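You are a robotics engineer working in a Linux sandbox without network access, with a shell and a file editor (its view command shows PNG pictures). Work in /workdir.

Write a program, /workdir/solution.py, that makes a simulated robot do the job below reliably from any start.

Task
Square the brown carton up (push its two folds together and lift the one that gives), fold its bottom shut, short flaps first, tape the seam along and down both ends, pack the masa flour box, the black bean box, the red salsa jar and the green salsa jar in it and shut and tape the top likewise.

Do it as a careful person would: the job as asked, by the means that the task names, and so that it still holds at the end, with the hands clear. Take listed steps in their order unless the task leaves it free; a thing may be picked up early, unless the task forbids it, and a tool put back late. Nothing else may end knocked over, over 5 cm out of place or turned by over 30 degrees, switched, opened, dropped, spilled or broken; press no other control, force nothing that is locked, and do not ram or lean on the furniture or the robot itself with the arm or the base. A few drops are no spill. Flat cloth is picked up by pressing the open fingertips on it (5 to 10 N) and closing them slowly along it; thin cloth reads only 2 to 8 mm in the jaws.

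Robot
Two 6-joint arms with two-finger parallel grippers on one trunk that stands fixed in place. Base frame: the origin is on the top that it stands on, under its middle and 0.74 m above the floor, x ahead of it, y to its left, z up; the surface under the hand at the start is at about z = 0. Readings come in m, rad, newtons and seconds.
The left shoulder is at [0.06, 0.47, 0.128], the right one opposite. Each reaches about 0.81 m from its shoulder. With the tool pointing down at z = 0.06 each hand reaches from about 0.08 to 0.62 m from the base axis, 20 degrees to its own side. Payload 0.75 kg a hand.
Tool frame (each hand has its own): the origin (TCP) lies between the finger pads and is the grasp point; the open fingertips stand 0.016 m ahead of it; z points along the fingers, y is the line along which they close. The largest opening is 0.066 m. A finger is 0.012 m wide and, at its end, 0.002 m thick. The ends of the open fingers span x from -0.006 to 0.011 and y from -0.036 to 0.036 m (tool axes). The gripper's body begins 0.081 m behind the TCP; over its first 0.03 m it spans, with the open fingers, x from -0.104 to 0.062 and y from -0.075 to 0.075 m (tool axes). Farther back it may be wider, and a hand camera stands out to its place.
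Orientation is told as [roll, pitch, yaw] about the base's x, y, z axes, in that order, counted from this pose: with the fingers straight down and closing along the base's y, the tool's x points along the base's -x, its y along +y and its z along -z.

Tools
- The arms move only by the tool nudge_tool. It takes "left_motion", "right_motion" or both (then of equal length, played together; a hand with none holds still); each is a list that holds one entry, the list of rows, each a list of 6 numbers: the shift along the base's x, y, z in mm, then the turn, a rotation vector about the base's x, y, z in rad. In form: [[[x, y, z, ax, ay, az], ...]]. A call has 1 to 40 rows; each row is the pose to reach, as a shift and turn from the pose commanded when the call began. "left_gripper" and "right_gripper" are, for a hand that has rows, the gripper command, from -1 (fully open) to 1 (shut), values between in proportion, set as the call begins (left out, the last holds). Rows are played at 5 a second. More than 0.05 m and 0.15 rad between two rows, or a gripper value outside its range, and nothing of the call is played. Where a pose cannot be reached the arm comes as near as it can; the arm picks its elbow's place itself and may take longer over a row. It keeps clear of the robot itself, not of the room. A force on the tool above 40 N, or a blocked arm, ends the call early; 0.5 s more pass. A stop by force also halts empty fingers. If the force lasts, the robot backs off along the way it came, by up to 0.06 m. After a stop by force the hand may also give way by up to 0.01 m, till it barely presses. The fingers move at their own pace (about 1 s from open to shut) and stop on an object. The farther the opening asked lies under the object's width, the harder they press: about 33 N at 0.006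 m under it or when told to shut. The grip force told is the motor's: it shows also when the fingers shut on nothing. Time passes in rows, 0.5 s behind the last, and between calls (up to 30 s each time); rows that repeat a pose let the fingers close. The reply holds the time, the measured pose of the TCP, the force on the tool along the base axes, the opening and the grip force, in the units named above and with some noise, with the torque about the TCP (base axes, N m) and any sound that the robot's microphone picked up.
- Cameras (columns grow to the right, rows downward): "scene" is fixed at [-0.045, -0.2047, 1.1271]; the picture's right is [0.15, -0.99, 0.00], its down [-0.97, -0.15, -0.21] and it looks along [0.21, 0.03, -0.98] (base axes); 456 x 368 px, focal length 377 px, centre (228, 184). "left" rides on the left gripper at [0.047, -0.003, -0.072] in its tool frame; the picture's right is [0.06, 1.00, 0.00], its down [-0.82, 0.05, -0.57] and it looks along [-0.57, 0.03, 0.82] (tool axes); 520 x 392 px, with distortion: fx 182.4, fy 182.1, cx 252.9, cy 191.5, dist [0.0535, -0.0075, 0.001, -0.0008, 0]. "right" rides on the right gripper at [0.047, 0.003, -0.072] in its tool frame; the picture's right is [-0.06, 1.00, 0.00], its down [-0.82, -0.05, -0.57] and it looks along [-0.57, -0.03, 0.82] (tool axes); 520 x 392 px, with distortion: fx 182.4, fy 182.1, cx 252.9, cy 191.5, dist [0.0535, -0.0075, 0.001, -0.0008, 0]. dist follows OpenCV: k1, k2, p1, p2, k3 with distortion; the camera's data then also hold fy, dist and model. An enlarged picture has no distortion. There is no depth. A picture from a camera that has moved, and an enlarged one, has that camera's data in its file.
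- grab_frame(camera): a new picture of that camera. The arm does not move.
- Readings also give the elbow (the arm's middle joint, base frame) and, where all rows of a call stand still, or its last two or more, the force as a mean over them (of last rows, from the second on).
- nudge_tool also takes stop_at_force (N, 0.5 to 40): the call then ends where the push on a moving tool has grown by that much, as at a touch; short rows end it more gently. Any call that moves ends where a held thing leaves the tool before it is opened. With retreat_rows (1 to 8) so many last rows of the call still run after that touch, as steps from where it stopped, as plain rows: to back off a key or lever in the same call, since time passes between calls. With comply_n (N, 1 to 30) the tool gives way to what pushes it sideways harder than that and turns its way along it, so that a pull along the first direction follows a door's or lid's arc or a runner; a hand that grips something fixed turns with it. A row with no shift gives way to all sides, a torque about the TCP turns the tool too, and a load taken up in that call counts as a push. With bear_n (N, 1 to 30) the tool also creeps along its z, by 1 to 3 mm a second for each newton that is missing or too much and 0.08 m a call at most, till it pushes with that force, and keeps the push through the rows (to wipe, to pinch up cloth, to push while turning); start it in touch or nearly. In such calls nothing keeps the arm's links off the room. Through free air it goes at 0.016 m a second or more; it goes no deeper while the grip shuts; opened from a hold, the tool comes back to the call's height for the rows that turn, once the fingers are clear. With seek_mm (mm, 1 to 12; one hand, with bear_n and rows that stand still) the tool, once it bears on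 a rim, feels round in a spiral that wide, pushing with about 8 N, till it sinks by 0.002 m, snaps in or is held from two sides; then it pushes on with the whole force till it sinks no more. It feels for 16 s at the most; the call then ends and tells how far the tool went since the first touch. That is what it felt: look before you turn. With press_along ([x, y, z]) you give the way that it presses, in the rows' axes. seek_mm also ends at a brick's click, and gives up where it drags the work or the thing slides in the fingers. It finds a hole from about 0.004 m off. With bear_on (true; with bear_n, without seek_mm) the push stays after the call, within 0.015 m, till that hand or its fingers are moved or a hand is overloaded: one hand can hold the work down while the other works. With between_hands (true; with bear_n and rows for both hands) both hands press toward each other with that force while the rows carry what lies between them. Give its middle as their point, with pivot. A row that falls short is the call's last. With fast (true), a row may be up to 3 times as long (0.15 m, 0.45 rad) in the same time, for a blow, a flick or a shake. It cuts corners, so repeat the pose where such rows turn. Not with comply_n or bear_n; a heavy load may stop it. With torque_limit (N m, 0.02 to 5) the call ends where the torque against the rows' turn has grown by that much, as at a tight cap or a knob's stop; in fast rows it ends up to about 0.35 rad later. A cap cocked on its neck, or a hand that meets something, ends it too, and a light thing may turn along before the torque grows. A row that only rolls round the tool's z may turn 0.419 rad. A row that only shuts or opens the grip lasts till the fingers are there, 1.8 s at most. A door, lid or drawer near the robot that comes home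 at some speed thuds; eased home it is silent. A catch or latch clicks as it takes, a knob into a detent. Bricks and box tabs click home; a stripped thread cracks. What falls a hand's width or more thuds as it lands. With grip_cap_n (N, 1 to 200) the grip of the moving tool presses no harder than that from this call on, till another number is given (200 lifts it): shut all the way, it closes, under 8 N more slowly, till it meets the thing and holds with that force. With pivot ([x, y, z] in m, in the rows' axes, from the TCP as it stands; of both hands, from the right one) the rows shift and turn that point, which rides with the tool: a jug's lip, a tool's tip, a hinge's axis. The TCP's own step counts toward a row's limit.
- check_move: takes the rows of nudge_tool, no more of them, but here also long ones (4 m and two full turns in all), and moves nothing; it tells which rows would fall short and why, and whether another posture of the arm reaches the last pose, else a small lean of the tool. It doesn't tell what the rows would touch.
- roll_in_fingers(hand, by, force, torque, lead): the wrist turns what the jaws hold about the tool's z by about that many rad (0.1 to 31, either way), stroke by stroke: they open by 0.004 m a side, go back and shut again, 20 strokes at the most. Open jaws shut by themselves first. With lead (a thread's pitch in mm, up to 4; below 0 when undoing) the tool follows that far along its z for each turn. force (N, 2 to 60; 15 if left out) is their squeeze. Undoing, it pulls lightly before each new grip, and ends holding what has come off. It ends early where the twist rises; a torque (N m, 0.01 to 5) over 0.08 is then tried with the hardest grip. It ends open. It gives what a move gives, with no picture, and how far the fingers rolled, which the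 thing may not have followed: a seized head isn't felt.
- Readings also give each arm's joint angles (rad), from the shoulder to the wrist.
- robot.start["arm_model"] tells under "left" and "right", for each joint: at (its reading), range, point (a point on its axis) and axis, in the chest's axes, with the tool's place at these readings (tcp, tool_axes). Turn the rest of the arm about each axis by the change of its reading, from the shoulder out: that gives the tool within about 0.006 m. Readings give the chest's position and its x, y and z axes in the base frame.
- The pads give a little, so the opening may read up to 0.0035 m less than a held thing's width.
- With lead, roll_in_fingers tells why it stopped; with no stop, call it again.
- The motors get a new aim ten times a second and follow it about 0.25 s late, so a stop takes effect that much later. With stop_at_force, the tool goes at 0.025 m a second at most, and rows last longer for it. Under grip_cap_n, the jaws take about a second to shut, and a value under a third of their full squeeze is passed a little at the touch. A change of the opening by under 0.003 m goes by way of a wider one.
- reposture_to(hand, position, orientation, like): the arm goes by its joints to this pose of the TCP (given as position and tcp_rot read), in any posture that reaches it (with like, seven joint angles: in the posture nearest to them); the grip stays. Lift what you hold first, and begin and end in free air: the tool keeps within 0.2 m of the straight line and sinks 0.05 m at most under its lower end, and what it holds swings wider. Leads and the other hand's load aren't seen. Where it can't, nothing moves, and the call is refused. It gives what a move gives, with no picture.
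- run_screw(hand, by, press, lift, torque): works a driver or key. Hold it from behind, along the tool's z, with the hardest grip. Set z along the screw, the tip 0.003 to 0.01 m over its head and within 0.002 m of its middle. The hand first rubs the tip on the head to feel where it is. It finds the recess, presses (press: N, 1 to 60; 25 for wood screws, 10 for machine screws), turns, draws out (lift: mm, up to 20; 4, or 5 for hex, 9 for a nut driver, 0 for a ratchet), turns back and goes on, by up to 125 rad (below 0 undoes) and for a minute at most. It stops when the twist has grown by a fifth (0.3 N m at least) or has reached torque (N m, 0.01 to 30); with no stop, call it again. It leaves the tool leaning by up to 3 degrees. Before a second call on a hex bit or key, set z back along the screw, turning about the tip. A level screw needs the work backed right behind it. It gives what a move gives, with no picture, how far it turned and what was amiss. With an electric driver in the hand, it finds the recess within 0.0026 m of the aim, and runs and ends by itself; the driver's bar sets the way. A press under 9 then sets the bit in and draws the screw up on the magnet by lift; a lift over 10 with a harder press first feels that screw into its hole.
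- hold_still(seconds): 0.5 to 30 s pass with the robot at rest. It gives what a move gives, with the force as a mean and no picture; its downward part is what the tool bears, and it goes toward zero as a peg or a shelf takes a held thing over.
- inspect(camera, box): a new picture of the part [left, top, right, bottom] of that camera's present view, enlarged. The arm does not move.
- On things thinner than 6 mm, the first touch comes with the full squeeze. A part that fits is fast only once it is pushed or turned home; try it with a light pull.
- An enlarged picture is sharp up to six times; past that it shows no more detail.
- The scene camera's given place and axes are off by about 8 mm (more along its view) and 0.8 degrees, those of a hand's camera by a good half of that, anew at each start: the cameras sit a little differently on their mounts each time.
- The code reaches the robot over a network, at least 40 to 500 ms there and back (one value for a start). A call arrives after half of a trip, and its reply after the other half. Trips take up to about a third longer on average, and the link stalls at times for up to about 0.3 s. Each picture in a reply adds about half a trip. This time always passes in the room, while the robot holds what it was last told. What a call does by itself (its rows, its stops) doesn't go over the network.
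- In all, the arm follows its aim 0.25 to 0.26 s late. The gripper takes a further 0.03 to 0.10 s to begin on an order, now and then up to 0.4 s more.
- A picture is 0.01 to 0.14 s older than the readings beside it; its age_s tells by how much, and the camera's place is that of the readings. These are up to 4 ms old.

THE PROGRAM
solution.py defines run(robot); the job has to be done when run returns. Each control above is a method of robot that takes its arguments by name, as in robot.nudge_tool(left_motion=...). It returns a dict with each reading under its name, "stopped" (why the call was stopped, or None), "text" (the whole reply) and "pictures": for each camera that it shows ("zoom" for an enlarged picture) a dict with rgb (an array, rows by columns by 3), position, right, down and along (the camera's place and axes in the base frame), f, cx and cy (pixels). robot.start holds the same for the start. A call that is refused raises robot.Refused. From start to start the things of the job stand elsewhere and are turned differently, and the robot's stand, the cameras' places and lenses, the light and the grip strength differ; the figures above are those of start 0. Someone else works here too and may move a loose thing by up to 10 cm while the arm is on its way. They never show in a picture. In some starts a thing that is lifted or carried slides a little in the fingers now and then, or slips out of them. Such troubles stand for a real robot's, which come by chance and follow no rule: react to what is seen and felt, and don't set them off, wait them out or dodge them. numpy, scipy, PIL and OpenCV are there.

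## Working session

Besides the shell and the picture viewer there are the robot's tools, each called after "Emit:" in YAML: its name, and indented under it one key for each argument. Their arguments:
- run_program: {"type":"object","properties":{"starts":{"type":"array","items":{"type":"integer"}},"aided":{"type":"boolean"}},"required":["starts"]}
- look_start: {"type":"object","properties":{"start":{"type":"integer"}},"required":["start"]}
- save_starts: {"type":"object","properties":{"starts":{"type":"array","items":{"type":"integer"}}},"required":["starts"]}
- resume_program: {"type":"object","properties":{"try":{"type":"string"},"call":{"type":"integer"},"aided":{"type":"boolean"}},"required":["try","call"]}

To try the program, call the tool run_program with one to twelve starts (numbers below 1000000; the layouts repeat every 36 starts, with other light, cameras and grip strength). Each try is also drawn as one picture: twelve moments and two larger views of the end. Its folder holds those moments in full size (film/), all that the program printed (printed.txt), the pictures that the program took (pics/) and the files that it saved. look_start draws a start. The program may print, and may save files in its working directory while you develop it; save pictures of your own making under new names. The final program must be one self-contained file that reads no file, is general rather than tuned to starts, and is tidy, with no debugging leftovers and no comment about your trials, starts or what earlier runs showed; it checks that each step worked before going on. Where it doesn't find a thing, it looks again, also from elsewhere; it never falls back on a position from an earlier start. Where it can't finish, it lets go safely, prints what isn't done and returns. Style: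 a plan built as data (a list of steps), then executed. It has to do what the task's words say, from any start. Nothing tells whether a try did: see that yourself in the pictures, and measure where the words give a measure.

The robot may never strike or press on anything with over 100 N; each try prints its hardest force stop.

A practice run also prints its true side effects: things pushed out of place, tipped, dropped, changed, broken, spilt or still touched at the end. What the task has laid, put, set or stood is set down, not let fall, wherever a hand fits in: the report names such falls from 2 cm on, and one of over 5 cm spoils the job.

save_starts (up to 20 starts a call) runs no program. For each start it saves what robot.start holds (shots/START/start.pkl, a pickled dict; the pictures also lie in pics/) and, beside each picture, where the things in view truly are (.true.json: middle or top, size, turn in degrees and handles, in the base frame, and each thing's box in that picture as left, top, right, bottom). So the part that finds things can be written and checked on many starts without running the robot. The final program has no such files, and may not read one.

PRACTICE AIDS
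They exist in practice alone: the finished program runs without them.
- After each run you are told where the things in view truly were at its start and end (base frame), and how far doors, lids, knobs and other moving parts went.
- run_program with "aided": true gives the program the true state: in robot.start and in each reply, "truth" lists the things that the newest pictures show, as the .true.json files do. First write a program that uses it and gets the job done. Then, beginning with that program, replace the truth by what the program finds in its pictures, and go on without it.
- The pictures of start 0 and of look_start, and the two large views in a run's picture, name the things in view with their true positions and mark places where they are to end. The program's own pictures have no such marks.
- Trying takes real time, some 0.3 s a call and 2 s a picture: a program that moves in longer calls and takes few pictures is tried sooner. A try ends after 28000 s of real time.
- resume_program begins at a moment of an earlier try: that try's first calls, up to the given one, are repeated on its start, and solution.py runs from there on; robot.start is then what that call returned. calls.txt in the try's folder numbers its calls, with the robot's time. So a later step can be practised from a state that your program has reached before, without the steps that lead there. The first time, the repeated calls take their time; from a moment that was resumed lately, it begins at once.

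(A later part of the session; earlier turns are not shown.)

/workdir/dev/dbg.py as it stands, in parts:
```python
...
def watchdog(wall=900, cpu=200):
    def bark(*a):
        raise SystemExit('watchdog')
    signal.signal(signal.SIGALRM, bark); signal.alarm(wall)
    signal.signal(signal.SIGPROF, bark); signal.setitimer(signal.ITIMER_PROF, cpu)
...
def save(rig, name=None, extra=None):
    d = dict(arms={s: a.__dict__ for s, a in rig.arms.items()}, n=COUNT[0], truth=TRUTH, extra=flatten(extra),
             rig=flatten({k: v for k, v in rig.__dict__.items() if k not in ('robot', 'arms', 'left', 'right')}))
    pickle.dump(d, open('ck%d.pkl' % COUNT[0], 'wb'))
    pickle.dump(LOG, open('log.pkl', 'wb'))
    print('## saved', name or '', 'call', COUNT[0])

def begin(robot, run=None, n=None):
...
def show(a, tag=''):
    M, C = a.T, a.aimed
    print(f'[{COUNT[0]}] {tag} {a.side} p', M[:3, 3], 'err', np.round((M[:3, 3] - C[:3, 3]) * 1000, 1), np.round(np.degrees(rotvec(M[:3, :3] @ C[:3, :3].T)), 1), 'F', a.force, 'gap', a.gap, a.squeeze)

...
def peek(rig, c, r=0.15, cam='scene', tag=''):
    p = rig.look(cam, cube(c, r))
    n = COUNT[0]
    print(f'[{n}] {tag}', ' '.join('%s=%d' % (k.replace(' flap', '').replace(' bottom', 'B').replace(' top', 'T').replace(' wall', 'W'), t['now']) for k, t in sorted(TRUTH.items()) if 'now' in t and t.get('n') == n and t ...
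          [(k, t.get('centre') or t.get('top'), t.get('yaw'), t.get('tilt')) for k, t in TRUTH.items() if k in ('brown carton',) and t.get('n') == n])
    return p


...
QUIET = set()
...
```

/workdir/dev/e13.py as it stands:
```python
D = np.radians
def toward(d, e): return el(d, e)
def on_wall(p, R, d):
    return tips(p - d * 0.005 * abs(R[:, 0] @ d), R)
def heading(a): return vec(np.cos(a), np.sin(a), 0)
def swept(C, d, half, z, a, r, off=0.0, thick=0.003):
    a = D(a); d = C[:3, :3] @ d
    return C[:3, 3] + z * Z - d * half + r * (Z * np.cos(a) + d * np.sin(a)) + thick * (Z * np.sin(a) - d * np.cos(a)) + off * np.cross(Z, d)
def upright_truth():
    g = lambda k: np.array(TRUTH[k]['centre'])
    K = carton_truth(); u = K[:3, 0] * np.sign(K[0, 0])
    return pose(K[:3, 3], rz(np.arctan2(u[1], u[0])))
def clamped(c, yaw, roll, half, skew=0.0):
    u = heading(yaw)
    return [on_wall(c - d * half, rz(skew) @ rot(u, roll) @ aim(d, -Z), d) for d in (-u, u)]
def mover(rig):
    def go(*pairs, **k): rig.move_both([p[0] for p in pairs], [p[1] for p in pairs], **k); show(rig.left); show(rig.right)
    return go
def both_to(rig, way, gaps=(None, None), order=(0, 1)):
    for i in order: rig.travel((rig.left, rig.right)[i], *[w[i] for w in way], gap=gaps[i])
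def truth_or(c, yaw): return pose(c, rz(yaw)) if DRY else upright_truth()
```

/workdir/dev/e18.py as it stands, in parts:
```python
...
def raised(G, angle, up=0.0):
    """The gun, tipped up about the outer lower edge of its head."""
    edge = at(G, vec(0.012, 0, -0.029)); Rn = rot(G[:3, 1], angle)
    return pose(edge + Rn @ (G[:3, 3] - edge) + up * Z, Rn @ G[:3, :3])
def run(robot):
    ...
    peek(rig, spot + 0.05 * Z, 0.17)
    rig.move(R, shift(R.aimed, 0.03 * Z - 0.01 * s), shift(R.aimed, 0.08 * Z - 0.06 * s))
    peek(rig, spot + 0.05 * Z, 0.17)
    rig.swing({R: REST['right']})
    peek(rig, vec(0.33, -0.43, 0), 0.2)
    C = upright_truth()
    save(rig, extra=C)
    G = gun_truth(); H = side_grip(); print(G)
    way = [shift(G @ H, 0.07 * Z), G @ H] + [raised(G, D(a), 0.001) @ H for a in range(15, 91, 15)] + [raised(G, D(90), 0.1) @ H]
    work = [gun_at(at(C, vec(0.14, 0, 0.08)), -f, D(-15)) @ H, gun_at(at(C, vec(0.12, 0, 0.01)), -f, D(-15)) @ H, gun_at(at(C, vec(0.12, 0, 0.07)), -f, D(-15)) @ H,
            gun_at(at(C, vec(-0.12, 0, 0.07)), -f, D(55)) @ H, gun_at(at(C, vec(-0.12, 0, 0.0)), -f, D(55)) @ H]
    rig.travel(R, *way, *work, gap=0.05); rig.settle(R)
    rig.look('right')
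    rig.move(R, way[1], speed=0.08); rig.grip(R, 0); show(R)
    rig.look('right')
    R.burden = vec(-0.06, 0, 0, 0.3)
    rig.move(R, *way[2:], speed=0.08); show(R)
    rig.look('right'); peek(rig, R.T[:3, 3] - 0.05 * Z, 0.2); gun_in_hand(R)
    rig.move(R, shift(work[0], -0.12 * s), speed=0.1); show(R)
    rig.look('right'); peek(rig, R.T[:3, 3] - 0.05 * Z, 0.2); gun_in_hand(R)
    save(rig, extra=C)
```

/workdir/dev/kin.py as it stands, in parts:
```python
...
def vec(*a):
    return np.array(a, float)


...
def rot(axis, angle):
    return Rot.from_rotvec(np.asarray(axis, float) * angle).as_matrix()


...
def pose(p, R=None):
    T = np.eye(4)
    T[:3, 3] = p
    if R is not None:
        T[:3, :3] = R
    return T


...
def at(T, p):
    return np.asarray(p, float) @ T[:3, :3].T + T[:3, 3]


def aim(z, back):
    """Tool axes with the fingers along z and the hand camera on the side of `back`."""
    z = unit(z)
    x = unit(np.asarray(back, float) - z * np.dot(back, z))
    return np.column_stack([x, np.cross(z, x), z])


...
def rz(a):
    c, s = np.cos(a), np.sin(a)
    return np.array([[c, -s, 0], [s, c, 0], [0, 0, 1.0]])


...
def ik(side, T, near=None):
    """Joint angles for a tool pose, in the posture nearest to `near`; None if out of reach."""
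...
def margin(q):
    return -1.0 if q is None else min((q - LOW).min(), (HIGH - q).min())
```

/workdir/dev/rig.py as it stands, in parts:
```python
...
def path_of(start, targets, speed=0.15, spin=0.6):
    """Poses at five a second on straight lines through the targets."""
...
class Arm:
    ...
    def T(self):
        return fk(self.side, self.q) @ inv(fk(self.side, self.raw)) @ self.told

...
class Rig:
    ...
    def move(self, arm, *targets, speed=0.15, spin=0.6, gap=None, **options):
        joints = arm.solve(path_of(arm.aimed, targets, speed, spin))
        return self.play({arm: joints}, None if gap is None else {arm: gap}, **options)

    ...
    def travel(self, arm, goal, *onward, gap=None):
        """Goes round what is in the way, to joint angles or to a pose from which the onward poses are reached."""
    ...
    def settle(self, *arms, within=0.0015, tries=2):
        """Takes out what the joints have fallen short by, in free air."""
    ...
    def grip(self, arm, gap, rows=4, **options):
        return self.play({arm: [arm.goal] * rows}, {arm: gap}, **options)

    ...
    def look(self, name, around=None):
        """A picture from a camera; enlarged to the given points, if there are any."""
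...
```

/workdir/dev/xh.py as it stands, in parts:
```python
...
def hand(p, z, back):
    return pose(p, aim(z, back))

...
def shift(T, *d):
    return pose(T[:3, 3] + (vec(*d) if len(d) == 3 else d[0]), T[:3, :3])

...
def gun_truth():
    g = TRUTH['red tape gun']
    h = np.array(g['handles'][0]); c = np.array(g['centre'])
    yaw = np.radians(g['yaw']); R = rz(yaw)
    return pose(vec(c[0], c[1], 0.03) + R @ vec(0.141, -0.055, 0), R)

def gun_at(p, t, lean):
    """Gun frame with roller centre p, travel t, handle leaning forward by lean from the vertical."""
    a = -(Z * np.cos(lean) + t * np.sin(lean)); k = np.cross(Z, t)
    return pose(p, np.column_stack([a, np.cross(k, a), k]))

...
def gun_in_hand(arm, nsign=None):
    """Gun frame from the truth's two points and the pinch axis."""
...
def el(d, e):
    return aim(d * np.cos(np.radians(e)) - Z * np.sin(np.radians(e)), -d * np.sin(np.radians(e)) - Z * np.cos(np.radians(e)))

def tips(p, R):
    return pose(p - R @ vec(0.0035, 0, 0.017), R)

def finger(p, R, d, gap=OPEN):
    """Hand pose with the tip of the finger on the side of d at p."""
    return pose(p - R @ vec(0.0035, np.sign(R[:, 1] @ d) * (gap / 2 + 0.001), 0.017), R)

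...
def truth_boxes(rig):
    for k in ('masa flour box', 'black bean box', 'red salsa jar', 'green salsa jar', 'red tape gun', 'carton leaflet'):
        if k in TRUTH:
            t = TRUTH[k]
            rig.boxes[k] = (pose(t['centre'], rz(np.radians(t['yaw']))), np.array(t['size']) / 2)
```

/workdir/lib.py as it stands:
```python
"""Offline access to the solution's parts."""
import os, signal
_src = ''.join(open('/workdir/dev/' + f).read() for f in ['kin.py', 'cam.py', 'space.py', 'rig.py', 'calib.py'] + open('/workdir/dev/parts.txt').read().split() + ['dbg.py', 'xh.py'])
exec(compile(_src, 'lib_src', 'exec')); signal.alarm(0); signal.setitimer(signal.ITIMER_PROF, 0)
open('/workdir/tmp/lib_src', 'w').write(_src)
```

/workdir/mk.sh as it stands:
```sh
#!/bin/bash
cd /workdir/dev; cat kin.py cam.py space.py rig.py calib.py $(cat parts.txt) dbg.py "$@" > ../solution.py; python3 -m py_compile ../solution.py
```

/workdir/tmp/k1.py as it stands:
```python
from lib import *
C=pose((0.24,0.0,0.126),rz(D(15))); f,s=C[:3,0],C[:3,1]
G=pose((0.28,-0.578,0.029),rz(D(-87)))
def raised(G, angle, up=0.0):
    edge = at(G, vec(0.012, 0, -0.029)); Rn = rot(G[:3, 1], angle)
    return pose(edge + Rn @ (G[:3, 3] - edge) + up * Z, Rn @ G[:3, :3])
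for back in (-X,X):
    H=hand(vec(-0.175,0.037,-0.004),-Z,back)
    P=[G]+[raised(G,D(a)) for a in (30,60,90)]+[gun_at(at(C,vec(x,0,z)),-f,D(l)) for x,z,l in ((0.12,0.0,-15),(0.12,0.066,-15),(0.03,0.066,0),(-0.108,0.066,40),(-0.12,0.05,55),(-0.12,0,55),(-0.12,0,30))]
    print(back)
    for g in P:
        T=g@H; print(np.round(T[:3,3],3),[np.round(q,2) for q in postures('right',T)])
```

```bash
cd /workdir; sed -i "s/\['dbg.py', 'xh.py'\]/['dbg.py', 'xh.py', 'e13.py']/" lib.py; python3 tmp/k1.py
```

```text
[-1. -0. -0.]
[ 0.308 -0.401  0.025] [array([ 0.27, -0.07,  2.4 ,  0.  ,  0.81,  1.79])]
[ 0.31  -0.439  0.115] [array([-0.26, -0.19,  2.27,  0.52,  1.28,  1.05]), array([-0.26, -0.19,  2.27, -2.62, -1.28, -2.09])]
[ 0.314 -0.516  0.174] [array([-0.69,  0.07,  2.01,  0.72,  1.84,  0.72])]
[ 0.319 -0.613  0.187] []
[0.433 0.056 0.285] [array([ 0.66,  0.71,  0.96, -1.53, -1.17, -1.42]), array([0.66, 0.71, 0.96, 1.61, 1.17, 1.72])]
[0.433 0.056 0.351] [array([0.66, 0.72, 0.73, 1.52, 1.17, 1.96]), array([ 0.66,  0.72,  0.73, -1.62, -1.17, -1.18])]
[0.304 0.021 0.367] [array([ 0.79,  0.22,  1.49, -1.49, -1.05, -1.73]), array([0.79, 0.22, 1.49, 1.65, 1.05, 1.41])]
[ 0.053 -0.046  0.35 ] [array([ 1.38, -0.37,  2.21, -1.08, -0.52, -2.83]), array([ 1.38, -0.37,  2.21,  2.07,  0.52,  0.31])]
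[ 0.005 -0.059  0.307] [array([ 1.59, -0.38,  2.37, -0.56, -0.48,  2.68]), array([ 1.59, -0.38,  2.37,  2.59,  0.48, -0.46])]
[ 0.005 -0.059  0.257] [array([ 1.59, -0.28,  2.48, -0.41, -0.67,  2.51]), array([ 1.59, -0.28,  2.48,  2.74,  0.67, -0.63])]
[ 0.069 -0.042  0.296] [array([ 1.32, -0.27,  2.32, -0.89, -0.69, -2.9 ]), array([ 1.32, -0.27,  2.32,  2.25,  0.69,  0.24])]
[1. 0. 0.]
[ 0.308 -0.401  0.025] [array([ 0.27, -0.07,  2.4 ,  0.  ,  0.81, -1.35])]
[ 0.31  -0.439  0.115] [array([-0.26, -0.19,  2.27,  0.52,  1.28, -2.09]), array([-0.26, -0.19,  2.27, -2.62, -1.28,  1.05])]
[ 0.314 -0.516  0.174] [array([-0.69,  0.07,  2.01,  0.72,  1.84, -2.42])]
[ 0.319 -0.613  0.187] []
[0.433 0.056 0.285] [array([ 0.66,  0.71,  0.96, -1.53, -1.17,  1.72]), array([ 0.66,  0.71,  0.96,  1.61,  1.17, -1.42])]
[0.433 0.056 0.351] [array([ 0.66,  0.72,  0.73,  1.52,  1.17, -1.18]), array([ 0.66,  0.72,  0.73, -1.62, -1.17,  1.96])]
[0.304 0.021 0.367] [array([ 0.79,  0.22,  1.49, -1.49, -1.05,  1.41]), array([ 0.79,  0.22,  1.49,  1.65,  1.05, -1.73])]
[ 0.053 -0.046  0.35 ] [array([ 1.38, -0.37,  2.21, -1.08, -0.52,  0.31]), array([ 1.38, -0.37,  2.21,  2.07,  0.52, -2.83])]
[ 0.005 -0.059  0.307] [array([ 1.59, -0.38,  2.37, -0.56, -0.48, -0.46]), array([ 1.59, -0.38,  2.37,  2.59,  0.48,  2.68])]
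[ 0.005 -0.059  0.257] [array([ 1.59, -0.28,  2.48, -0.41, -0.67, -0.63]), array([ 1.59, -0.28,  2.48,  2.74,  0.67,  2.51])]
[ 0.069 -0.042  0.296] [array([ 1.32, -0.27,  2.32, -0.89, -0.69,  0.24]), array([ 1.32, -0.27,  2.32,  2.25,  0.69, -2.9 ])]
```

```bash
cd /workdir/dev; python3 - <<'E'
s=open('e18.py').read()
s=s.replace("for a in range(15, 91, 15)] + [raised(G, D(90), 0.1) @ H]","for a in range(15, 61, 15)] + [shift(raised(G, D(65), 0.04), 0, 0.04, 0) @ H, shift(raised(G, D(90), 0.1), 0, 0.25, 0) @ H]")
s=s.replace("""rig.move(R, *way[2:], speed=0.08); show(R)
""","""rig.move(R, *way[2:-2], speed=0.08); show(R)
    rig.look('right'); peek(rig, R.T[:3, 3] - 0.05 * Z, 0.2); gun_in_hand(R)
    rig.move(R, *way[-2:], speed=0.1); show(R)
""")
open('e18.py','w').write(s)
E
../mk.sh xh.py e13.py e18.py; ../dry.py
```

```text
Error Trouble('the right arm cannot reach [ 0.006 -0.043  0.255]') [(937, 'rig.travel(R, *way, *work, gap=0.05); rig.settle(R)'), (449, 'q = goal if goal.ndim == 1 else self.posture(arm, [goal, *onward])')]
```

```bash
cd /workdir; cat > tmp/k1.py <<'E'
from lib import *
C=pose((0.24,0.021,0.124),rz(D(16))); f,s=C[:3,0],C[:3,1]
G=pose((0.28,-0.578,0.029),rz(D(-87)))
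def raised(G, angle, up=0.0):
    edge = at(G, vec(0.012, 0, -0.029)); Rn = rot(G[:3, 1], angle)
    return pose(edge + Rn @ (G[:3, 3] - edge) + up * Z, Rn @ G[:3, :3])
H=hand(vec(-0.175,0.037,-0.004),-Z,-X)
way = [shift(G @ H, 0.07 * Z), G @ H] + [raised(G, D(a), 0.001) @ H for a in range(15, 61, 15)] + [shift(raised(G, D(65), 0.04), 0, 0.04, 0) @ H, shift(raised(G, D(90), 0.1), 0, 0.25, 0) @ H]
work = [gun_at(at(C, vec(0.14, 0, 0.08)), -f, D(-15)) @ H, gun_at(at(C, vec(0.12, 0, 0.01)), -f, D(-15)) @ H, gun_at(at(C, vec(0.12, 0, 0.07)), -f, D(-15)) @ H,
            gun_at(at(C, vec(-0.12, 0, 0.07)), -f, D(55)) @ H, gun_at(at(C, vec(-0.12, 0, 0.0)), -f, D(55)) @ H]
q=ik('right',way[0])
for T in path_of(way[0],way[1:]+work,0.3,1.2):
    q=ik('right',T,q); print(np.round(T[:3,3],3),np.round(q,2),round(margin(q),2))
E
python3 tmp/k1.py
```

```text
[ 0.308 -0.401  0.06 ] [ 0.27 -0.15  2.34  0.    0.95  1.79] 0.76
[ 0.308 -0.401  0.025] [ 0.27 -0.07  2.4   0.    0.81  1.79] 0.71
[ 0.308 -0.408  0.049] [ 0.14 -0.14  2.38  0.17  0.9   1.56] 0.73
[ 0.308 -0.414  0.074] [ 0.02 -0.19  2.35  0.31  1.01  1.37] 0.75
[ 0.309 -0.426  0.095] [-0.13 -0.2   2.31  0.43  1.14  1.19] 0.79
[ 0.31  -0.439  0.116] [-0.26 -0.19  2.27  0.52  1.29  1.05] 0.84
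[ 0.311 -0.456  0.134] [-0.4  -0.15  2.21  0.59  1.43  0.93] 0.77
[ 0.312 -0.474  0.151] [-0.51 -0.09  2.15  0.64  1.57  0.85] 0.63
[ 0.313 -0.495  0.163] [-0.61 -0.01  2.08  0.68  1.71  0.77] 0.49
[ 0.314 -0.516  0.175] [-0.69  0.07  2.01  0.72  1.84  0.72] 0.36
[ 0.315 -0.492  0.22 ] [-0.65 -0.    2.    0.83  1.94  0.84] 0.26
[ 0.316 -0.449  0.242] [-0.57 -0.05  2.07  1.    1.96  0.91] 0.24
[ 0.317 -0.406  0.265] [-0.46 -0.09  2.14  1.18  1.94  0.98] 0.25
[ 0.319 -0.363  0.287] [-0.33 -0.12  2.2   1.38  1.9   1.03] 0.3
[ 0.335 -0.307  0.297] [-0.12 -0.11  2.15  1.47  1.75  1.13] 0.45
[ 0.352 -0.251  0.306] [ 0.07 -0.06  2.06  1.55  1.61  1.21] 0.59
[ 0.369 -0.195  0.316] [0.23 0.02 1.93 1.6  1.49 1.29] 0.71
[ 0.385 -0.139  0.325] [0.36 0.13 1.75 1.62 1.38 1.39] 0.81
[ 0.402 -0.083  0.335] [0.47 0.25 1.54 1.63 1.3  1.5 ] 0.89
[ 0.418 -0.026  0.344] [0.55 0.41 1.27 1.6  1.24 1.65] 0.81
[0.435 0.03  0.354] [0.62 0.63 0.89 1.54 1.2  1.87] 0.6Traceback (most recent call last):
  File "/workdir/tmp/k1.py", line 13, in <module>
    q=ik('right',T,q); print(np.round(T[:3,3],3),np.round(q,2),round(margin(q),2))
                                                 ~~~~~~~~^^^^^
    return _wrapfunc(a, 'round', decimals=decimals, out=out)
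    return _wrapit(obj, method, *args, **kwds)
    result = getattr(arr, method)(*args, **kwds)
TypeError: unsupported operand type(s) for *: 'NoneType' and 'float'
```

```bash
cd /workdir/dev; python3 - <<'E'
s=open('e18.py').read()
s=s.replace("gun_at(at(C, vec(0.14, 0, 0.08)), -f, D(-15)) @ H, gun_at(at(C, vec(0.12, 0, 0.01)), -f, D(-15)) @ H, gun_at(at(C, vec(0.12, 0, 0.07)), -f, D(-15)) @ H","gun_at(at(C, vec(0.14, 0, 0.02)), -f, D(-8)) @ H, gun_at(at(C, vec(0.12, 0, 0.01)), -f, D(-8)) @ H, gun_at(at(C, vec(0.12, 0, 0.07)), -f, D(-5)) @ H")
s=s.replace("shift(work[0], -0.12 * s)","shift(work[0], -0.08 * s + 0.08 * Z - 0.03 * f)")
open('e18.py','w').write(s)
E
../mk.sh xh.py e13.py e18.py; ../dry.py
```

```text
 
dry run OK, calls 211
```

Emit:
resume_program:
  try: "034_start0"
  call: 191
  aided: true

```text
start 0: the program ran to its end; ended at 420 s after 20 calls; force stops 0; side effects: kit carton front bottom is still touched; kit gun is still touched; picture: runs/035_start0/film.png
truly, at the start (base frame, m): masa flour box middle [0.235, 0.176, 0.038], turned 149.0 degrees; brown carton inside top [0.012, -0.191, 0.079], turned -89.0 degrees; black bean box middle [0.312, -0.132, 0.033], turned 86.0 degrees; red salsa jar middle [0.41, 0.084, 0.036], turned 130.0 degrees; green salsa jar middle [0.223, -0.033, 0.036], turned 179.0 degrees; red tape gun middle [0.328, -0.435, 0.029], turned -87.0 degrees; brown carton back top flap middle [0.147, -0.339, 0.011], turned to 0.0 degrees (shut 90.0, open 0.0); brown carton back wall middle [0.058, -0.34, 0.011], turned to 178.0 degrees (shut 90.0, open 0.0); brown carton front top flap middle [0.145, -0.189, 0.002], turned to 0.0 degrees (shut 90.0, open 0.0); brown carton left top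 flap middle [0.141, -0.159, 0.008], turned to 0.0 degrees (shut 90.0, open 0.0); brown carton back bottom flap middle [-0.031, -0.341, 0.011], turned to 0.0 degrees (shut 90.0, open 0.0); carton leaflet middle [0.603, -0.216, 0.133], turned -76.0 degrees; brown carton left wall middle [0.056, -0.16, 0.008], turned to 2.0 degrees (shut 90.0, open 0.0)
truly, at the end (base frame, m): brown carton middle [0.224, 0.086, 0.126], turned -164.0 degrees; brown carton inside top [0.245, 0.012, 0.171], turned -164.0 degrees; black bean box middle [0.423, 0.371, 0.033], turned -179.0 degrees; red salsa jar middle [0.423, 0.58, 0.036], turned -166.0 degrees; green salsa jar middle [0.437, 0.475, 0.036], turned -109.0 degrees; brown carton front bottom flap middle [0.234, 0.05, 0.183], turned to 80.4 degrees (shut 90.0, open 0.0); brown carton right bottom flap middle [0.178, -0.008, 0.174], turned to 88.9 degrees (shut 90.0, open 0.0); red tape gun middle [0.441, -0.014, 0.35], turned -169.0 degrees; brown carton back bottom flap middle [0.256, -0.036, 0.203], turned to 46.9 degrees (shut 90.0, open 0.0); brown carton left bottom flap middle [0.309, 0.031, 0.174], turned to 89.2 degrees (shut 90.0, open 0.0); brown carton right wall middle [0.141, -0.018, 0.126], turned to 89.1 degrees (shut 90.0, open 0.0); brown carton back wall middle [0.263, -0.063, 0.127], turned to 90.9 degrees (shut 90.0, open 0.0); brown carton left wall middle [0.346, 0.041, 0.126], turned to 89.1 degrees (shut 90.0, open 0.0); brown carton right top flap middle [0.141, -0.018, 0.041], turned to -0.1 degrees (shut 90.0, open 0.0); brown carton back top flap middle [0.263, -0.061, 0.038], turned to 2.4 degrees (shut 90.0, open 0.0); brown carton left top flap middle [0.346, 0.04, 0.041], turned to 0.8 degrees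 (shut 90.0, open 0.0)
truly, parts that move: brown carton back top flap turns from 90 (shut) to 0 (open) degrees: 0 at the start, -0.7 to 7.2 on the way, 2.4 at the end; brown carton back wall turns from 90 (shut) to 0 (open) degrees: 178 at the start, 88 to 178 on the way, 90.9 at the end; brown carton front top flap turns from 90 (shut) to 0 (open) degrees: 0 at the start, 0 to 18.6 on the way, 7.5 at the end; brown carton left top flap turns from 90 (shut) to 0 (open) degrees: 0 at the start, 0 to 0.8 on the way, 0.8 at the end; brown carton back bottom flap turns from 90 (shut) to 0 (open) degrees: 0 at the start, 0 to 85.9 on the way, 46.9 at the end; brown carton left wall turns from 90 (shut) to 0 (open) degrees: 2 at the start, 2 to 92 on the way, 89.1 at the end; brown carton right wall turns from 90 (shut) to 0 (open) degrees: 92 at the start, 88.8 to 92 on the way, 89.1 at the end; brown carton right top flap turns from 90 (shut) to 0 (open) degrees: 0.1 at the start, -0.1 to 0.1 on the way, -0.1 at the end
[[ 0.9626 -0.271   0.      0.24  ]
 [ 0.271   0.9626  0.      0.023 ]
 [ 0.      0.      1.      0.124 ]
 [ 0.      0.      0.      1.    ]]
[0.0078 0.0163 0.0641] [-0.0036 -0.0574  0.0714]
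   !! 192 ["left hand out of reach, approached as far as the arm can: row 7 (row 7: the arm can't take that pose from this posture; short by 0.007 m and 0.017 rad)"]
[192]  left p [0.222  0.0257 0.2032] err [-0.5 -0.  -0.5] [ 0.   0.  -0.1] F [-1.1  5.8  1.3] gap 0.0655 0.1
[193]  backB=85 backT=2 backW=90 frontB=81 frontT=15 leftB=89 leftW=89 rightB=89 rightT=0 rightW=89 [('brown carton', [0.222, 0.093, 0.124], -164.0, 89)]
[195]  backB=46 backT=2 backW=90 frontB=81 frontT=7 leftB=89 leftW=89 rightB=89 rightT=0 rightW=89 [('brown carton', [0.224, 0.086, 0.126], -164.0, 90)]
[197]  backB=46 backT=2 backW=90 frontB=80 frontT=7 leftB=89 leftW=89 rightB=89 rightT=0 rightW=89 [('brown carton', [0.224, 0.086, 0.126], -164.0, 90)]
## saved  call 197
[[-0.0523  0.9986  0.      0.2717]
 [-0.9986 -0.0523  0.     -0.5709]
 [ 0.      0.      1.      0.03  ]
 [ 0.      0.      0.      1.    ]]
[201]  right p [ 0.3179 -0.3987  0.0259] err [ 0.1 -0.6 -0.1] [-0.2 -0.1 -0.3] F [1.4 2.2 6.5] gap 0.0218 32.7
[203]  right p [ 0.311  -0.5129  0.1751] err [-0.8  0.2 -1.3] [-0.4  0.7  0.2] F [-4.9  5.  -3.8] gap 0.0218 32.4
[205]  backB=46 backT=2 backW=90 frontB=80 frontT=7 leftB=89 leftW=89 rightB=89 rightT=0 rightW=89 [('brown carton', [0.224, 0.086, 0.126], -164.0, 90)]
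  gun: roller [ 0.2711 -0.5993  0.0211] grip at [-0.1778  0.0337 -0.0049] alpha 87.7 pitch -1.1 gap 0.0218
[206]  right p [ 0.3066 -0.3602  0.2862] err [-0.1 -0.3 -1.8] [-0.5  0.3  0.2] F [ 5.9 -4.1 -4.4] gap 0.0218 32.8
[208]  backB=46 backT=2 backW=90 frontB=80 frontT=7 leftB=89 leftW=89 rightB=89 rightT=0 rightW=89 [('brown carton', [0.224, 0.086, 0.126], -164.0, 90)]
  gun: roller [ 0.2712 -0.3617  0.1092] grip at [-0.177   0.0345 -0.0066] alpha 88.4 pitch -1.1 gap 0.0218
[209]  right p [ 0.4292 -0.0128  0.3875] err [ 0.7  1.8 -6.7] [-0.7  0.3 -0.1] F [-13.3  -9.   -9.7] gap 0.0218 32.9
[211]  backB=46 backT=2 backW=90 frontB=80 frontT=7 leftB=89 leftW=89 rightB=88 rightT=0 rightW=89 [('brown carton', [0.224, 0.086, 0.126], -164.0, 90)]
  gun: roller [ 0.3702 -0.034   0.219 ] grip at [-0.1758  0.037  -0.0055] alpha 89.1 pitch -1.1 gap 0.0218
## saved  call 211
```

```bash
cd /workdir; ./mont.py 035 zoom,right 4 460 -12:; cat runs/035*/calls.txt | tail -25 | cut -c1-200
```

```text
/workdir/runs/035_start0 12
187 372.9 s inspect
188 374.2 s nudge_tool
189 379.3 s nudge_tool
190 382.5 s nudge_tool
191 382.9 s inspect
192 385.4 s nudge_tool
193 385.9 s inspect
194 388.1 s nudge_tool
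195 388.5 s inspect
196 393.3 s nudge_tool
197 393.7 s inspect
198 397.9 s nudge_tool
199 398.3 s grab_frame
200 400.6 s nudge_tool
201 402.7 s nudge_tool
202 403.2 s grab_frame
203 407.5 s nudge_tool
204 407.9 s grab_frame
205 408.6 s inspect
206 412.1 s nudge_tool
207 412.5 s grab_frame
208 413.1 s inspect
209 418.3 s nudge_tool
210 418.8 s grab_frame
211 419.4 s inspect
```

View /workdir/tmp/m.png

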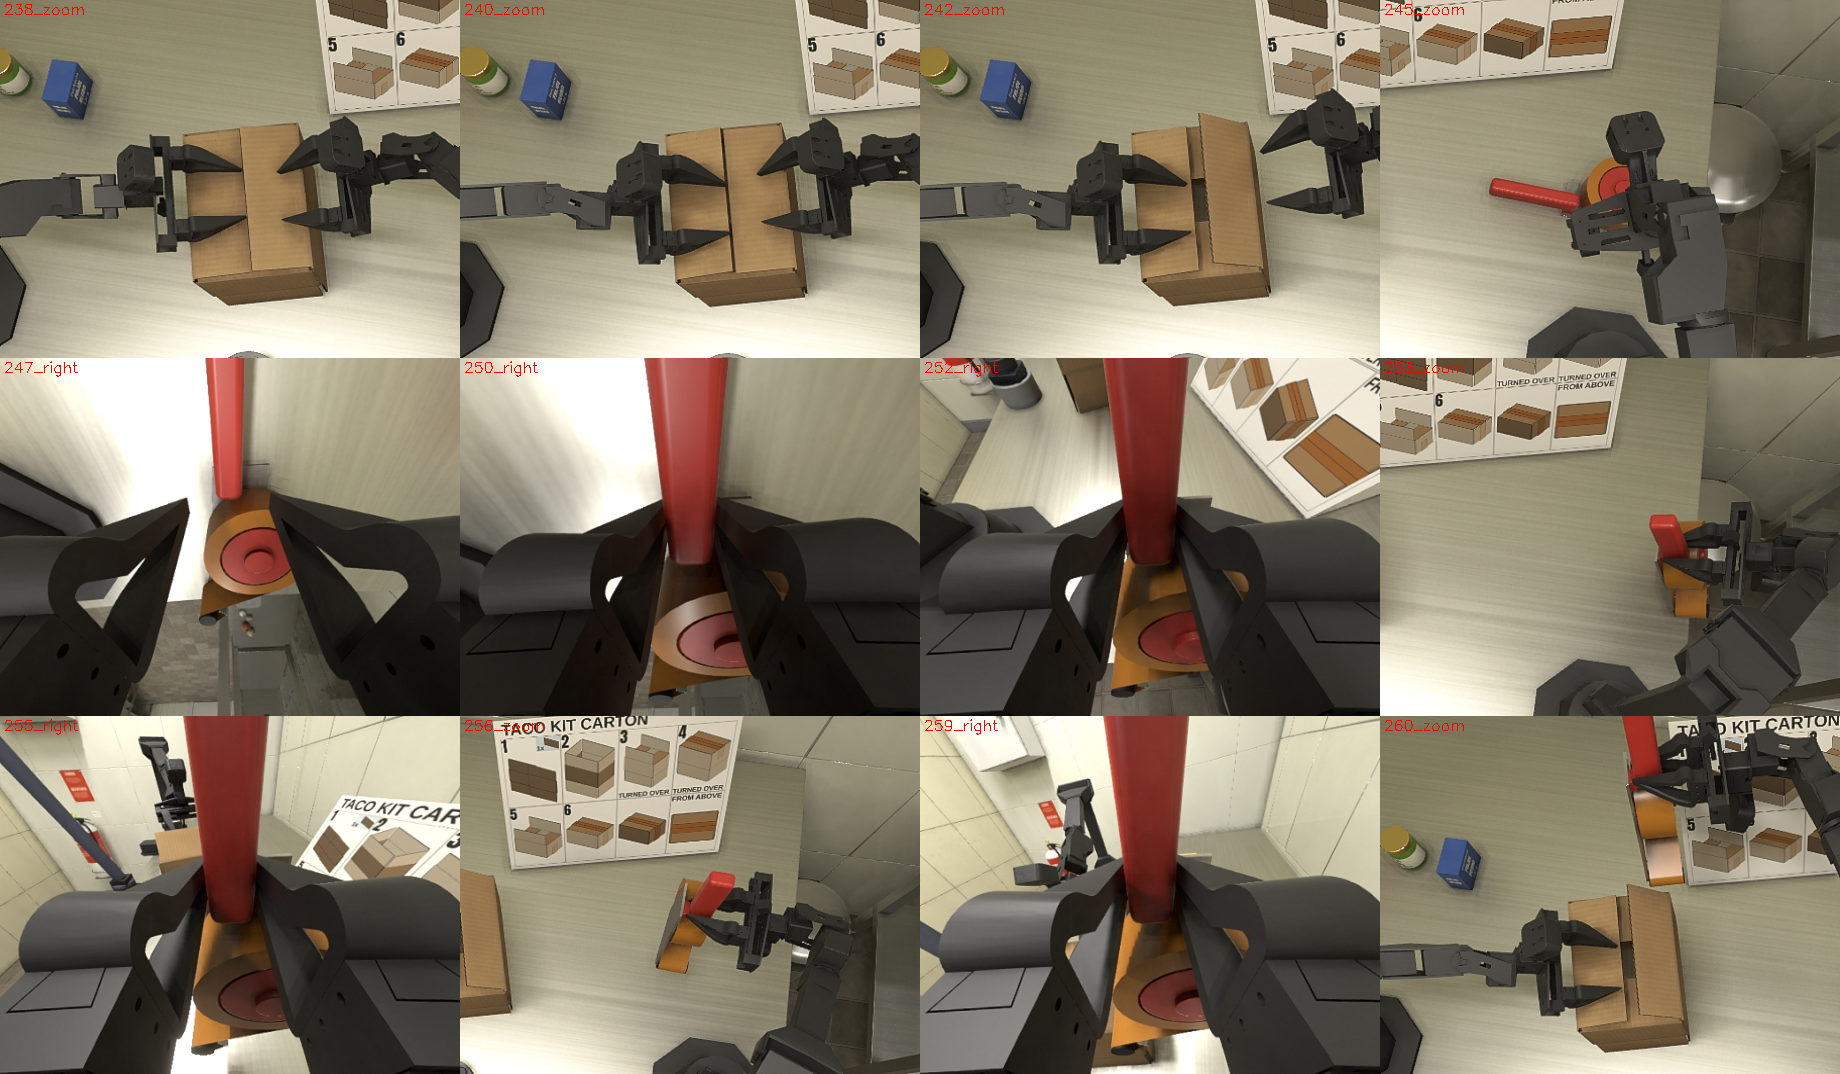

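```bash
cd /workdir
cd dev; cat > e19.py <<'E'
def side_grip(a=-0.175, k=-0.004): return hand(vec(a, 0.037, k), -Z, -X)
def raised(G, angle, up=0.0):
    edge = at(G, vec(0.012, 0, -0.029)); Rn = rot(G[:3, 1], angle)
    return pose(edge + Rn @ (G[:3, 3] - edge) + up * Z, Rn @ G[:3, :3])
def shut(rig, C):
    L, R = rig.left, rig.right; go = mover(rig); spot = C[:3, 3]
    f, s = C[:3, 0], C[:3, 1]
    pk = lambda: peek(rig, spot + 0.05 * Z, 0.17)
    def far(a, up=0): return finger(swept(C, -X, 0.105, 0.046, a, 0.069, thick=0.001) + 0.02 * s + up * Z, el(-s, 90), f)
    def near(a, up=0): return finger(swept(C, X, 0.105, 0.046, a, 0.035, thick=0.001) - 0.038 * s + up * Z, el(s, 90), f)
    way = [(far(40, 0.03), shift(near(30, 0.04), -0.02 * f)), (far(42), near(35)), (far(55), near(55)), (far(70), near(75, -0.002)), (far(82), near(96, -0.006)), (far(90, -0.014), near(96, -0.008))]
    both_to(rig, way)
    go(way[1]); rig.settle(L, R)
    go(*way[2:], speed=0.05); pk()
    rig.move(R, near(55), shift(near(35, 0.045), -0.012 * f)); pk()
    def long(d, a, r, along, e=35, up=0): return tips(swept(C, d, 0.075, 0.05, a, r, thick=0.004) + along * f + up * Z, el(C[:3, :3] @ d, e))
    way = [long(Y, a, 0.06, 0.02, 19) for a in np.linspace(-30, 98, 12)]
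    rig.travel(R, *way)
    rig.move(R, *way[1:7], speed=0.06); show(R); show(L); pk()
    rig.move(R, *way[7:], speed=0.06); show(R); show(L); pk()
    save(rig, extra=C)
    rig.move(L, shift(L.aimed, 0.06 * Z), shift(L.aimed, 0.11 * Z + 0.03 * s)); pk()
    Rs = aim(-Z * np.cos(D(15)) + f * np.sin(D(15)), f)
    def over(a, up=0): return finger(swept(C, -Y, 0.075, 0.05, a, 0.05, thick=0.003) - 0.055 * f + up * Z, Rs, s)
    way = [over(-20, 0.04)] + [over(a) for a in np.linspace(-20, 80, 9)] + [over(90, -0.012)]
    rig.travel(L, *way)
    rig.move(L, *way[1:7], speed=0.06); show(R); show(L); pk()
    rig.move(L, *way[7:], speed=0.06); show(R); show(L); pk()
    rig.move(R, shift(R.aimed, 0.03 * Z - 0.01 * s), shift(R.aimed, 0.06 * Z - 0.08 * s)); pk()
    save(rig, extra=C)
def fetch(rig, C):
    L, R = rig.left, rig.right; f, s = C[:3, 0], C[:3, 1]
    G = gun_truth(); H = side_grip()
    way = [shift(G @ H, 0.07 * Z), G @ H] + [raised(G, D(a), 0.001) @ H for a in range(15, 61, 15)] + [shift(raised(G, D(65), 0.04), 0, 0.04, 0) @ H, shift(raised(G, D(90), 0.1), 0, 0.25, 0) @ H]
    work = [gun_at(at(C, vec(0.12, -0.1, 0.08)), -f, D(-5)) @ H]
    rig.travel(R, *way, *work, gap=0.05); rig.settle(R)
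    rig.move(R, way[1], speed=0.08); rig.grip(R, 0); show(R)
    R.burden = vec(-0.06, 0, 0, 0.3)
    rig.move(R, *way[2:], *work, speed=0.1); show(R)
    peek(rig, R.T[:3, 3] - 0.05 * Z, 0.2)
    return gun_in_hand(R)[1]
E
cat > e20.py <<'E'
def run(robot):
    watchdog(600)
    rig, C = begin(robot, 32, 168)
    truth_boxes(rig); QUIET.add('carton'); QUIET.add('red tape gun')
    shut(rig, C)
    H = fetch(rig, C)
    save(rig, extra=(truth_or(C[:3, 3], D(16)), H))
E
../mk.sh xh.py e13.py e19.py e20.py; ../dry.py
```

```text
   ~~ 174 left {'arm': -3}
   ~~ 174 right {'arm': -3}
   ~~ 176 right {'arm': -3}
   ~~ 179 right {'arm': -6}
   ~~ 181 right {'arm': -19}
   ~~ 183 left {'arm': -15}
   ~~ 185 left {'pole': 0}
   ~~ 186 left {'pole': 0} 
dry run OK, calls 197
```

```bash
cd /workdir/dev; sed -i 's/long(Y, a, 0.06, 0.02, 19)/long(Y, a, 0.05, 0.02, 18)/; s/np.cos(D(15)) + f \* np.sin(D(15))/np.cos(D(7)) + f * np.sin(D(7))/' e19.py; ../mk.sh xh.py e13.py e19.py e20.py; ../dry.py
```

```text
   ~~ 174 left {'arm': -3}
   ~~ 174 right {'arm': -3}
   ~~ 176 right {'arm': -3}
   ~~ 179 right {'arm': 5}
   ~~ 181 right {'arm': -8}
   ~~ 183 left {'arm': -4} 
dry run OK, calls 197
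```

Emit:
resume_program:
  try: "032_start0"
  call: 168
  aided: true

```text
start 0: the program ran to its end; ended at 407 s after 31 calls; force stops 0; side effects: kit carton right bottom is still touched; kit gun is still touched; kit carton back bottom is still touched; picture: runs/036_start0/film.png
truly, at the start (base frame, m): masa flour box middle [0.235, 0.176, 0.038], turned 149.0 degrees; brown carton inside top [0.012, -0.191, 0.079], turned -89.0 degrees; black bean box middle [0.312, -0.132, 0.033], turned 86.0 degrees; red salsa jar middle [0.41, 0.084, 0.036], turned 130.0 degrees; green salsa jar middle [0.223, -0.033, 0.036], turned 179.0 degrees; red tape gun middle [0.328, -0.435, 0.029], turned -87.0 degrees; brown carton back top flap middle [0.147, -0.339, 0.011], turned to 0.0 degrees (shut 90.0, open 0.0); brown carton back wall middle [0.058, -0.34, 0.011], turned to 178.0 degrees (shut 90.0, open 0.0); brown carton front top flap middle [0.145, -0.189, 0.002], turned to 0.0 degrees (shut 90.0, open 0.0); brown carton left top flap middle [0.141, -0.159, 0.008], turned to 0.0 degrees (shut 90.0, open 0.0); brown carton back bottom flap middle [-0.031, -0.341, 0.011], turned to 0.0 degrees (shut 90.0, open 0.0); carton leaflet middle [0.603, -0.216, 0.133], turned -76.0 degrees; brown carton left wall middle [0.056, -0.16, 0.008], turned to 2.0 degrees (shut 90.0, open 0.0)
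truly, at the end (base frame, m): brown carton middle [0.132, 0.102, 0.156], turned -130.0 degrees; masa flour box middle [0.387, 0.669, 0.038], turned 178.0 degrees; black bean box middle [0.423, 0.371, 0.033], turned -179.0 degrees; red salsa jar middle [0.423, 0.58, 0.036], turned -166.0 degrees; green salsa jar middle [0.437, 0.475, 0.036], turned -109.0 degrees; brown carton right bottom flap middle [0.15, -0.009, 0.182], turned to 94.6 degrees (shut 90.0, open 0.0); red tape gun middle [0.446, -0.042, 0.335], turned -174.0 degrees; brown carton back bottom flap middle [0.257, -0.013, 0.21], turned to -2.0 degrees (shut 90.0, open 0.0); brown carton right wall middle [0.117, -0.03, 0.139], turned to 87.4 degrees (shut 90.0, open 0.0); brown carton back wall middle [0.241, 0.0, 0.123], turned to 92.6 degrees (shut 90.0, open 0.0); brown carton front bottom flap middle [0.146, 0.09, 0.243], turned to -0.3 degrees (shut 90.0, open 0.0); brown carton left bottom flap middle [0.245, 0.1, 0.206], turned to 55.8 degrees (shut 90.0, open 0.0); brown carton right top flap middle [0.103, -0.019, 0.056], turned to 0.1 degrees (shut 90.0, open 0.0); brown carton left wall middle [0.256, 0.132, 0.139], turned to 87.4 degrees (shut 90.0, open 0.0); brown carton front top flap middle [0.118, 0.114, 0.069], turned to 1.3 degrees (shut 90.0, open 0.0); brown carton left top flap middle [0.242, 0.144, 0.056], turned to 0.2 degrees (shut 90.0, open 0.0)
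truly, parts that move: brown carton back top flap turns from 90 (shut) to 0 (open) degrees: 0 at the start, -3.8 to 3.1 on the way, 3 at the end; brown carton back wall turns from 90 (shut) to 0 (open) degrees: 178 at the start, 87.6 to 178 on the way, 92.6 at the end; brown carton front top flap turns from 90 (shut) to 0 (open) degrees: 0 at the start, 0 to 5.7 on the way, 1.3 at the end; brown carton left top flap turns from 90 (shut) to 0 (open) degrees: 0 at the start, 0 to 0.2 on the way, 0.2 at the end; brown carton back bottom flap turns from 90 (shut) to 0 (open) degrees: 0 at the start, -2.7 to 13.8 on the way, -2 at the end; brown carton left wall turns from 90 (shut) to 0 (open) degrees: 2 at the start, 2 to 92.4 on the way, 87.4 at the end; brown carton right wall turns from 90 (shut) to 0 (open) degrees: 92 at the start, 87.2 to 92.4 on the way, 87.4 at the end; brown carton right top flap turns from 90 (shut) to 0 (open) degrees: 0.1 at the start, 0.1 to 0.1 on the way, 0.1 at the end
=88 frontT=0 leftB=96 leftT=0 leftW=91 rightB=95 rightW=91 [('brown carton', [0.216, 0.076, 0.126], -164.0, 90)]
   ~~ 181 right {'arm': 5}
[181]  right p [ 0.2818 -0.0541  0.2324] err [ 5.5 -3.   5.8] [ 0.5  0.2 -0.8] F [ -4.8 -10.6   3.9] gap 0.0659 0.1
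[181]  left p [0.2368 0.0207 0.1838] err [-0.5  2.3  6.8] [-0.7 -0.5  0.2] F [ 1.8 -5.   5. ] gap 0.0656 0.0
[182]  backB=13 backT=0 backW=87 frontT=5 leftB=94 leftT=0 leftW=92 rightB=94 rightW=92 [('brown carton', [0.213, 0.09, 0.126], -164.0, 90)]
   ~~ 183 right {'arm': -8}
[183]  right p [ 0.2773 -0.0324  0.189 ] err [ 6.9 -1.6  6.4] [ 0.6  0.2 -1.3] F [2.4 0.9 4.9] gap 0.0659 0.0
[183]  left p [0.2368 0.0207 0.1847] err [-0.5  2.3  7.7] [-0.8 -0.5  0.2] F [ 3.2 -6.7  4.4] gap 0.0656 0.0
[184]  backB=6 backT=-3 backW=88 frontT=4 leftB=94 leftW=91 rightB=94 rightT=0 rightW=91 [('brown carton', [0.208, 0.123, 0.126], -164.0, 90)]
## saved  call 184
   ~~ 185 left {'arm': -4}
[186]  backB=4 backT=-1 backW=90 leftB=56 leftT=0 leftW=89 rightB=63 rightT=0 rightW=89 [('brown carton', [0.211, 0.128, 0.127], -164.0, 90)]
[188]  right p [ 0.2711 -0.0313  0.1813] err [ 0.7 -0.5 -1.3] [-0.2  0.4 -0.4] F [ 1.2 -1.4  2.4] gap 0.0658 0.1
[188]  left p [ 0.1786 -0.0051  0.2345] err [-0.6  0.7  2.2] [-0.4  0.1 -0.2] F [-3.6 14.4 -4. ] gap 0.0655 0.0
[189]  backB=0 backT=0 backW=92 leftB=56 leftT=0 leftW=87 rightB=58 rightT=0 rightW=87 [('brown carton', [0.179, 0.126, 0.14], -150.0, 95)]
[190]  right p [ 0.2736 -0.0323  0.1791] err [ 3.2 -1.5 -3.5] [-0.5  0.  -0.6] F [ 2.6 -0.7  2.2] gap 0.0658 0.1
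[190]  left p [ 0.1817 -0.0232  0.1969] err [-2.7  0.4 12.4] [-1.2  0.1 -0.2] F [  0.2 -10.1   9.3] gap 0.0655 0.1
[191]  backB=-2 backT=3 backW=92 frontB=0 frontT=1 leftB=55 leftW=87 rightB=93 rightT=0 rightW=87 [('brown carton', [0.131, 0.103, 0.155], -131.0, 102)]
[193]  backB=-2 backT=3 backW=92 frontB=0 frontT=1 leftB=55 leftW=87 rightB=94 rightT=0 rightW=87 [('brown carton', [0.131, 0.102, 0.156], -130.0, 102)]
## saved  call 193
[196]  right p [ 0.3175 -0.3986  0.0251] err [-0.3 -0.5 -0.9] [ 0.1  0.  -0.2] F [0.  1.8 3.7] gap 0.0219 33.3
[198]  right p [ 0.4331 -0.0412  0.3722] err [ 1.   0.8 -5.9] [-0.5  0.4 -0.1] F [-11.5  -7.4  -8.8] gap 0.0219 33.4
[199]  backB=-2 backT=3 backW=92 frontB=0 leftB=55 leftW=87 rightB=94 rightT=0 rightW=87 [('brown carton', [0.132, 0.102, 0.156], -130.0, 102)]
  gun: roller [ 0.3816 -0.0572  0.1997] grip at [-0.1768  0.0372 -0.0052] alpha 88.3 pitch -1.3 gap 0.0219
## saved  call 199
```

```bash
cd /workdir; ./mont.py 036 zoom 3 500 -10:-4; head -12 runs/036*/printed.txt
```

```text
/workdir/runs/036_start0 6
[173]  left p [0.2592 0.024  0.2428] err [-0.8 -1.   0.9] [ 0.2 -0.  -0.1] F [  7.5 -14.5   6.2] gap 0.0655 0.0
[173]  right p [ 0.1353 -0.065   0.2201] err [ 0.6 -0.4  0.8] [ 0.2 -0.2 -0.2] F [-0.3  2.2  2.8] gap 0.0659 0.1
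   ~~ 176 left {'arm': -3}
   ~~ 176 right {'arm': -3}
[176]  left p [0.2371 0.0192 0.1818] err [-0.2  0.8  4.8] [-0.7 -0.4  0.1] F [  5.4 -10.4   5.3] gap 0.0657 0.7
[176]  right p [ 0.1504 -0.0597  0.1837] err [0.7 0.5 4.4] [ 0.7 -0.4 -0.1] F [-1.7  2.1  8.1] gap 0.0659 0.1
[177]  backT=1 backW=88 frontT=1 leftB=96 leftW=91 rightB=101 rightT=0 rightW=91 [('brown carton', [0.216, 0.077, 0.126], -164.0, 90)]
   ~~ 178 right {'arm': -3}
[179]  backT=1 backW=88 frontT=0 leftB=96 leftT=0 leftW=91 rightB=95 rightW=91 [('brown carton', [0.216, 0.076, 0.126], -164.0, 90)]
   ~~ 181 right {'arm': 5}
[181]  right p [ 0.2818 -0.0541  0.2324] err [ 5.5 -3.   5.8] [ 0.5  0.2 -0.8] F [ -4.8 -10.6   3.9] gap 0.0659 0.1
[181]  left p [0.2368 0.0207 0.1838] err [-0.5  2.3  6.8] [-0.7 -0.5  0.2] F [ 1.8 -5.   5. ] gap 0.0656 0.0
```

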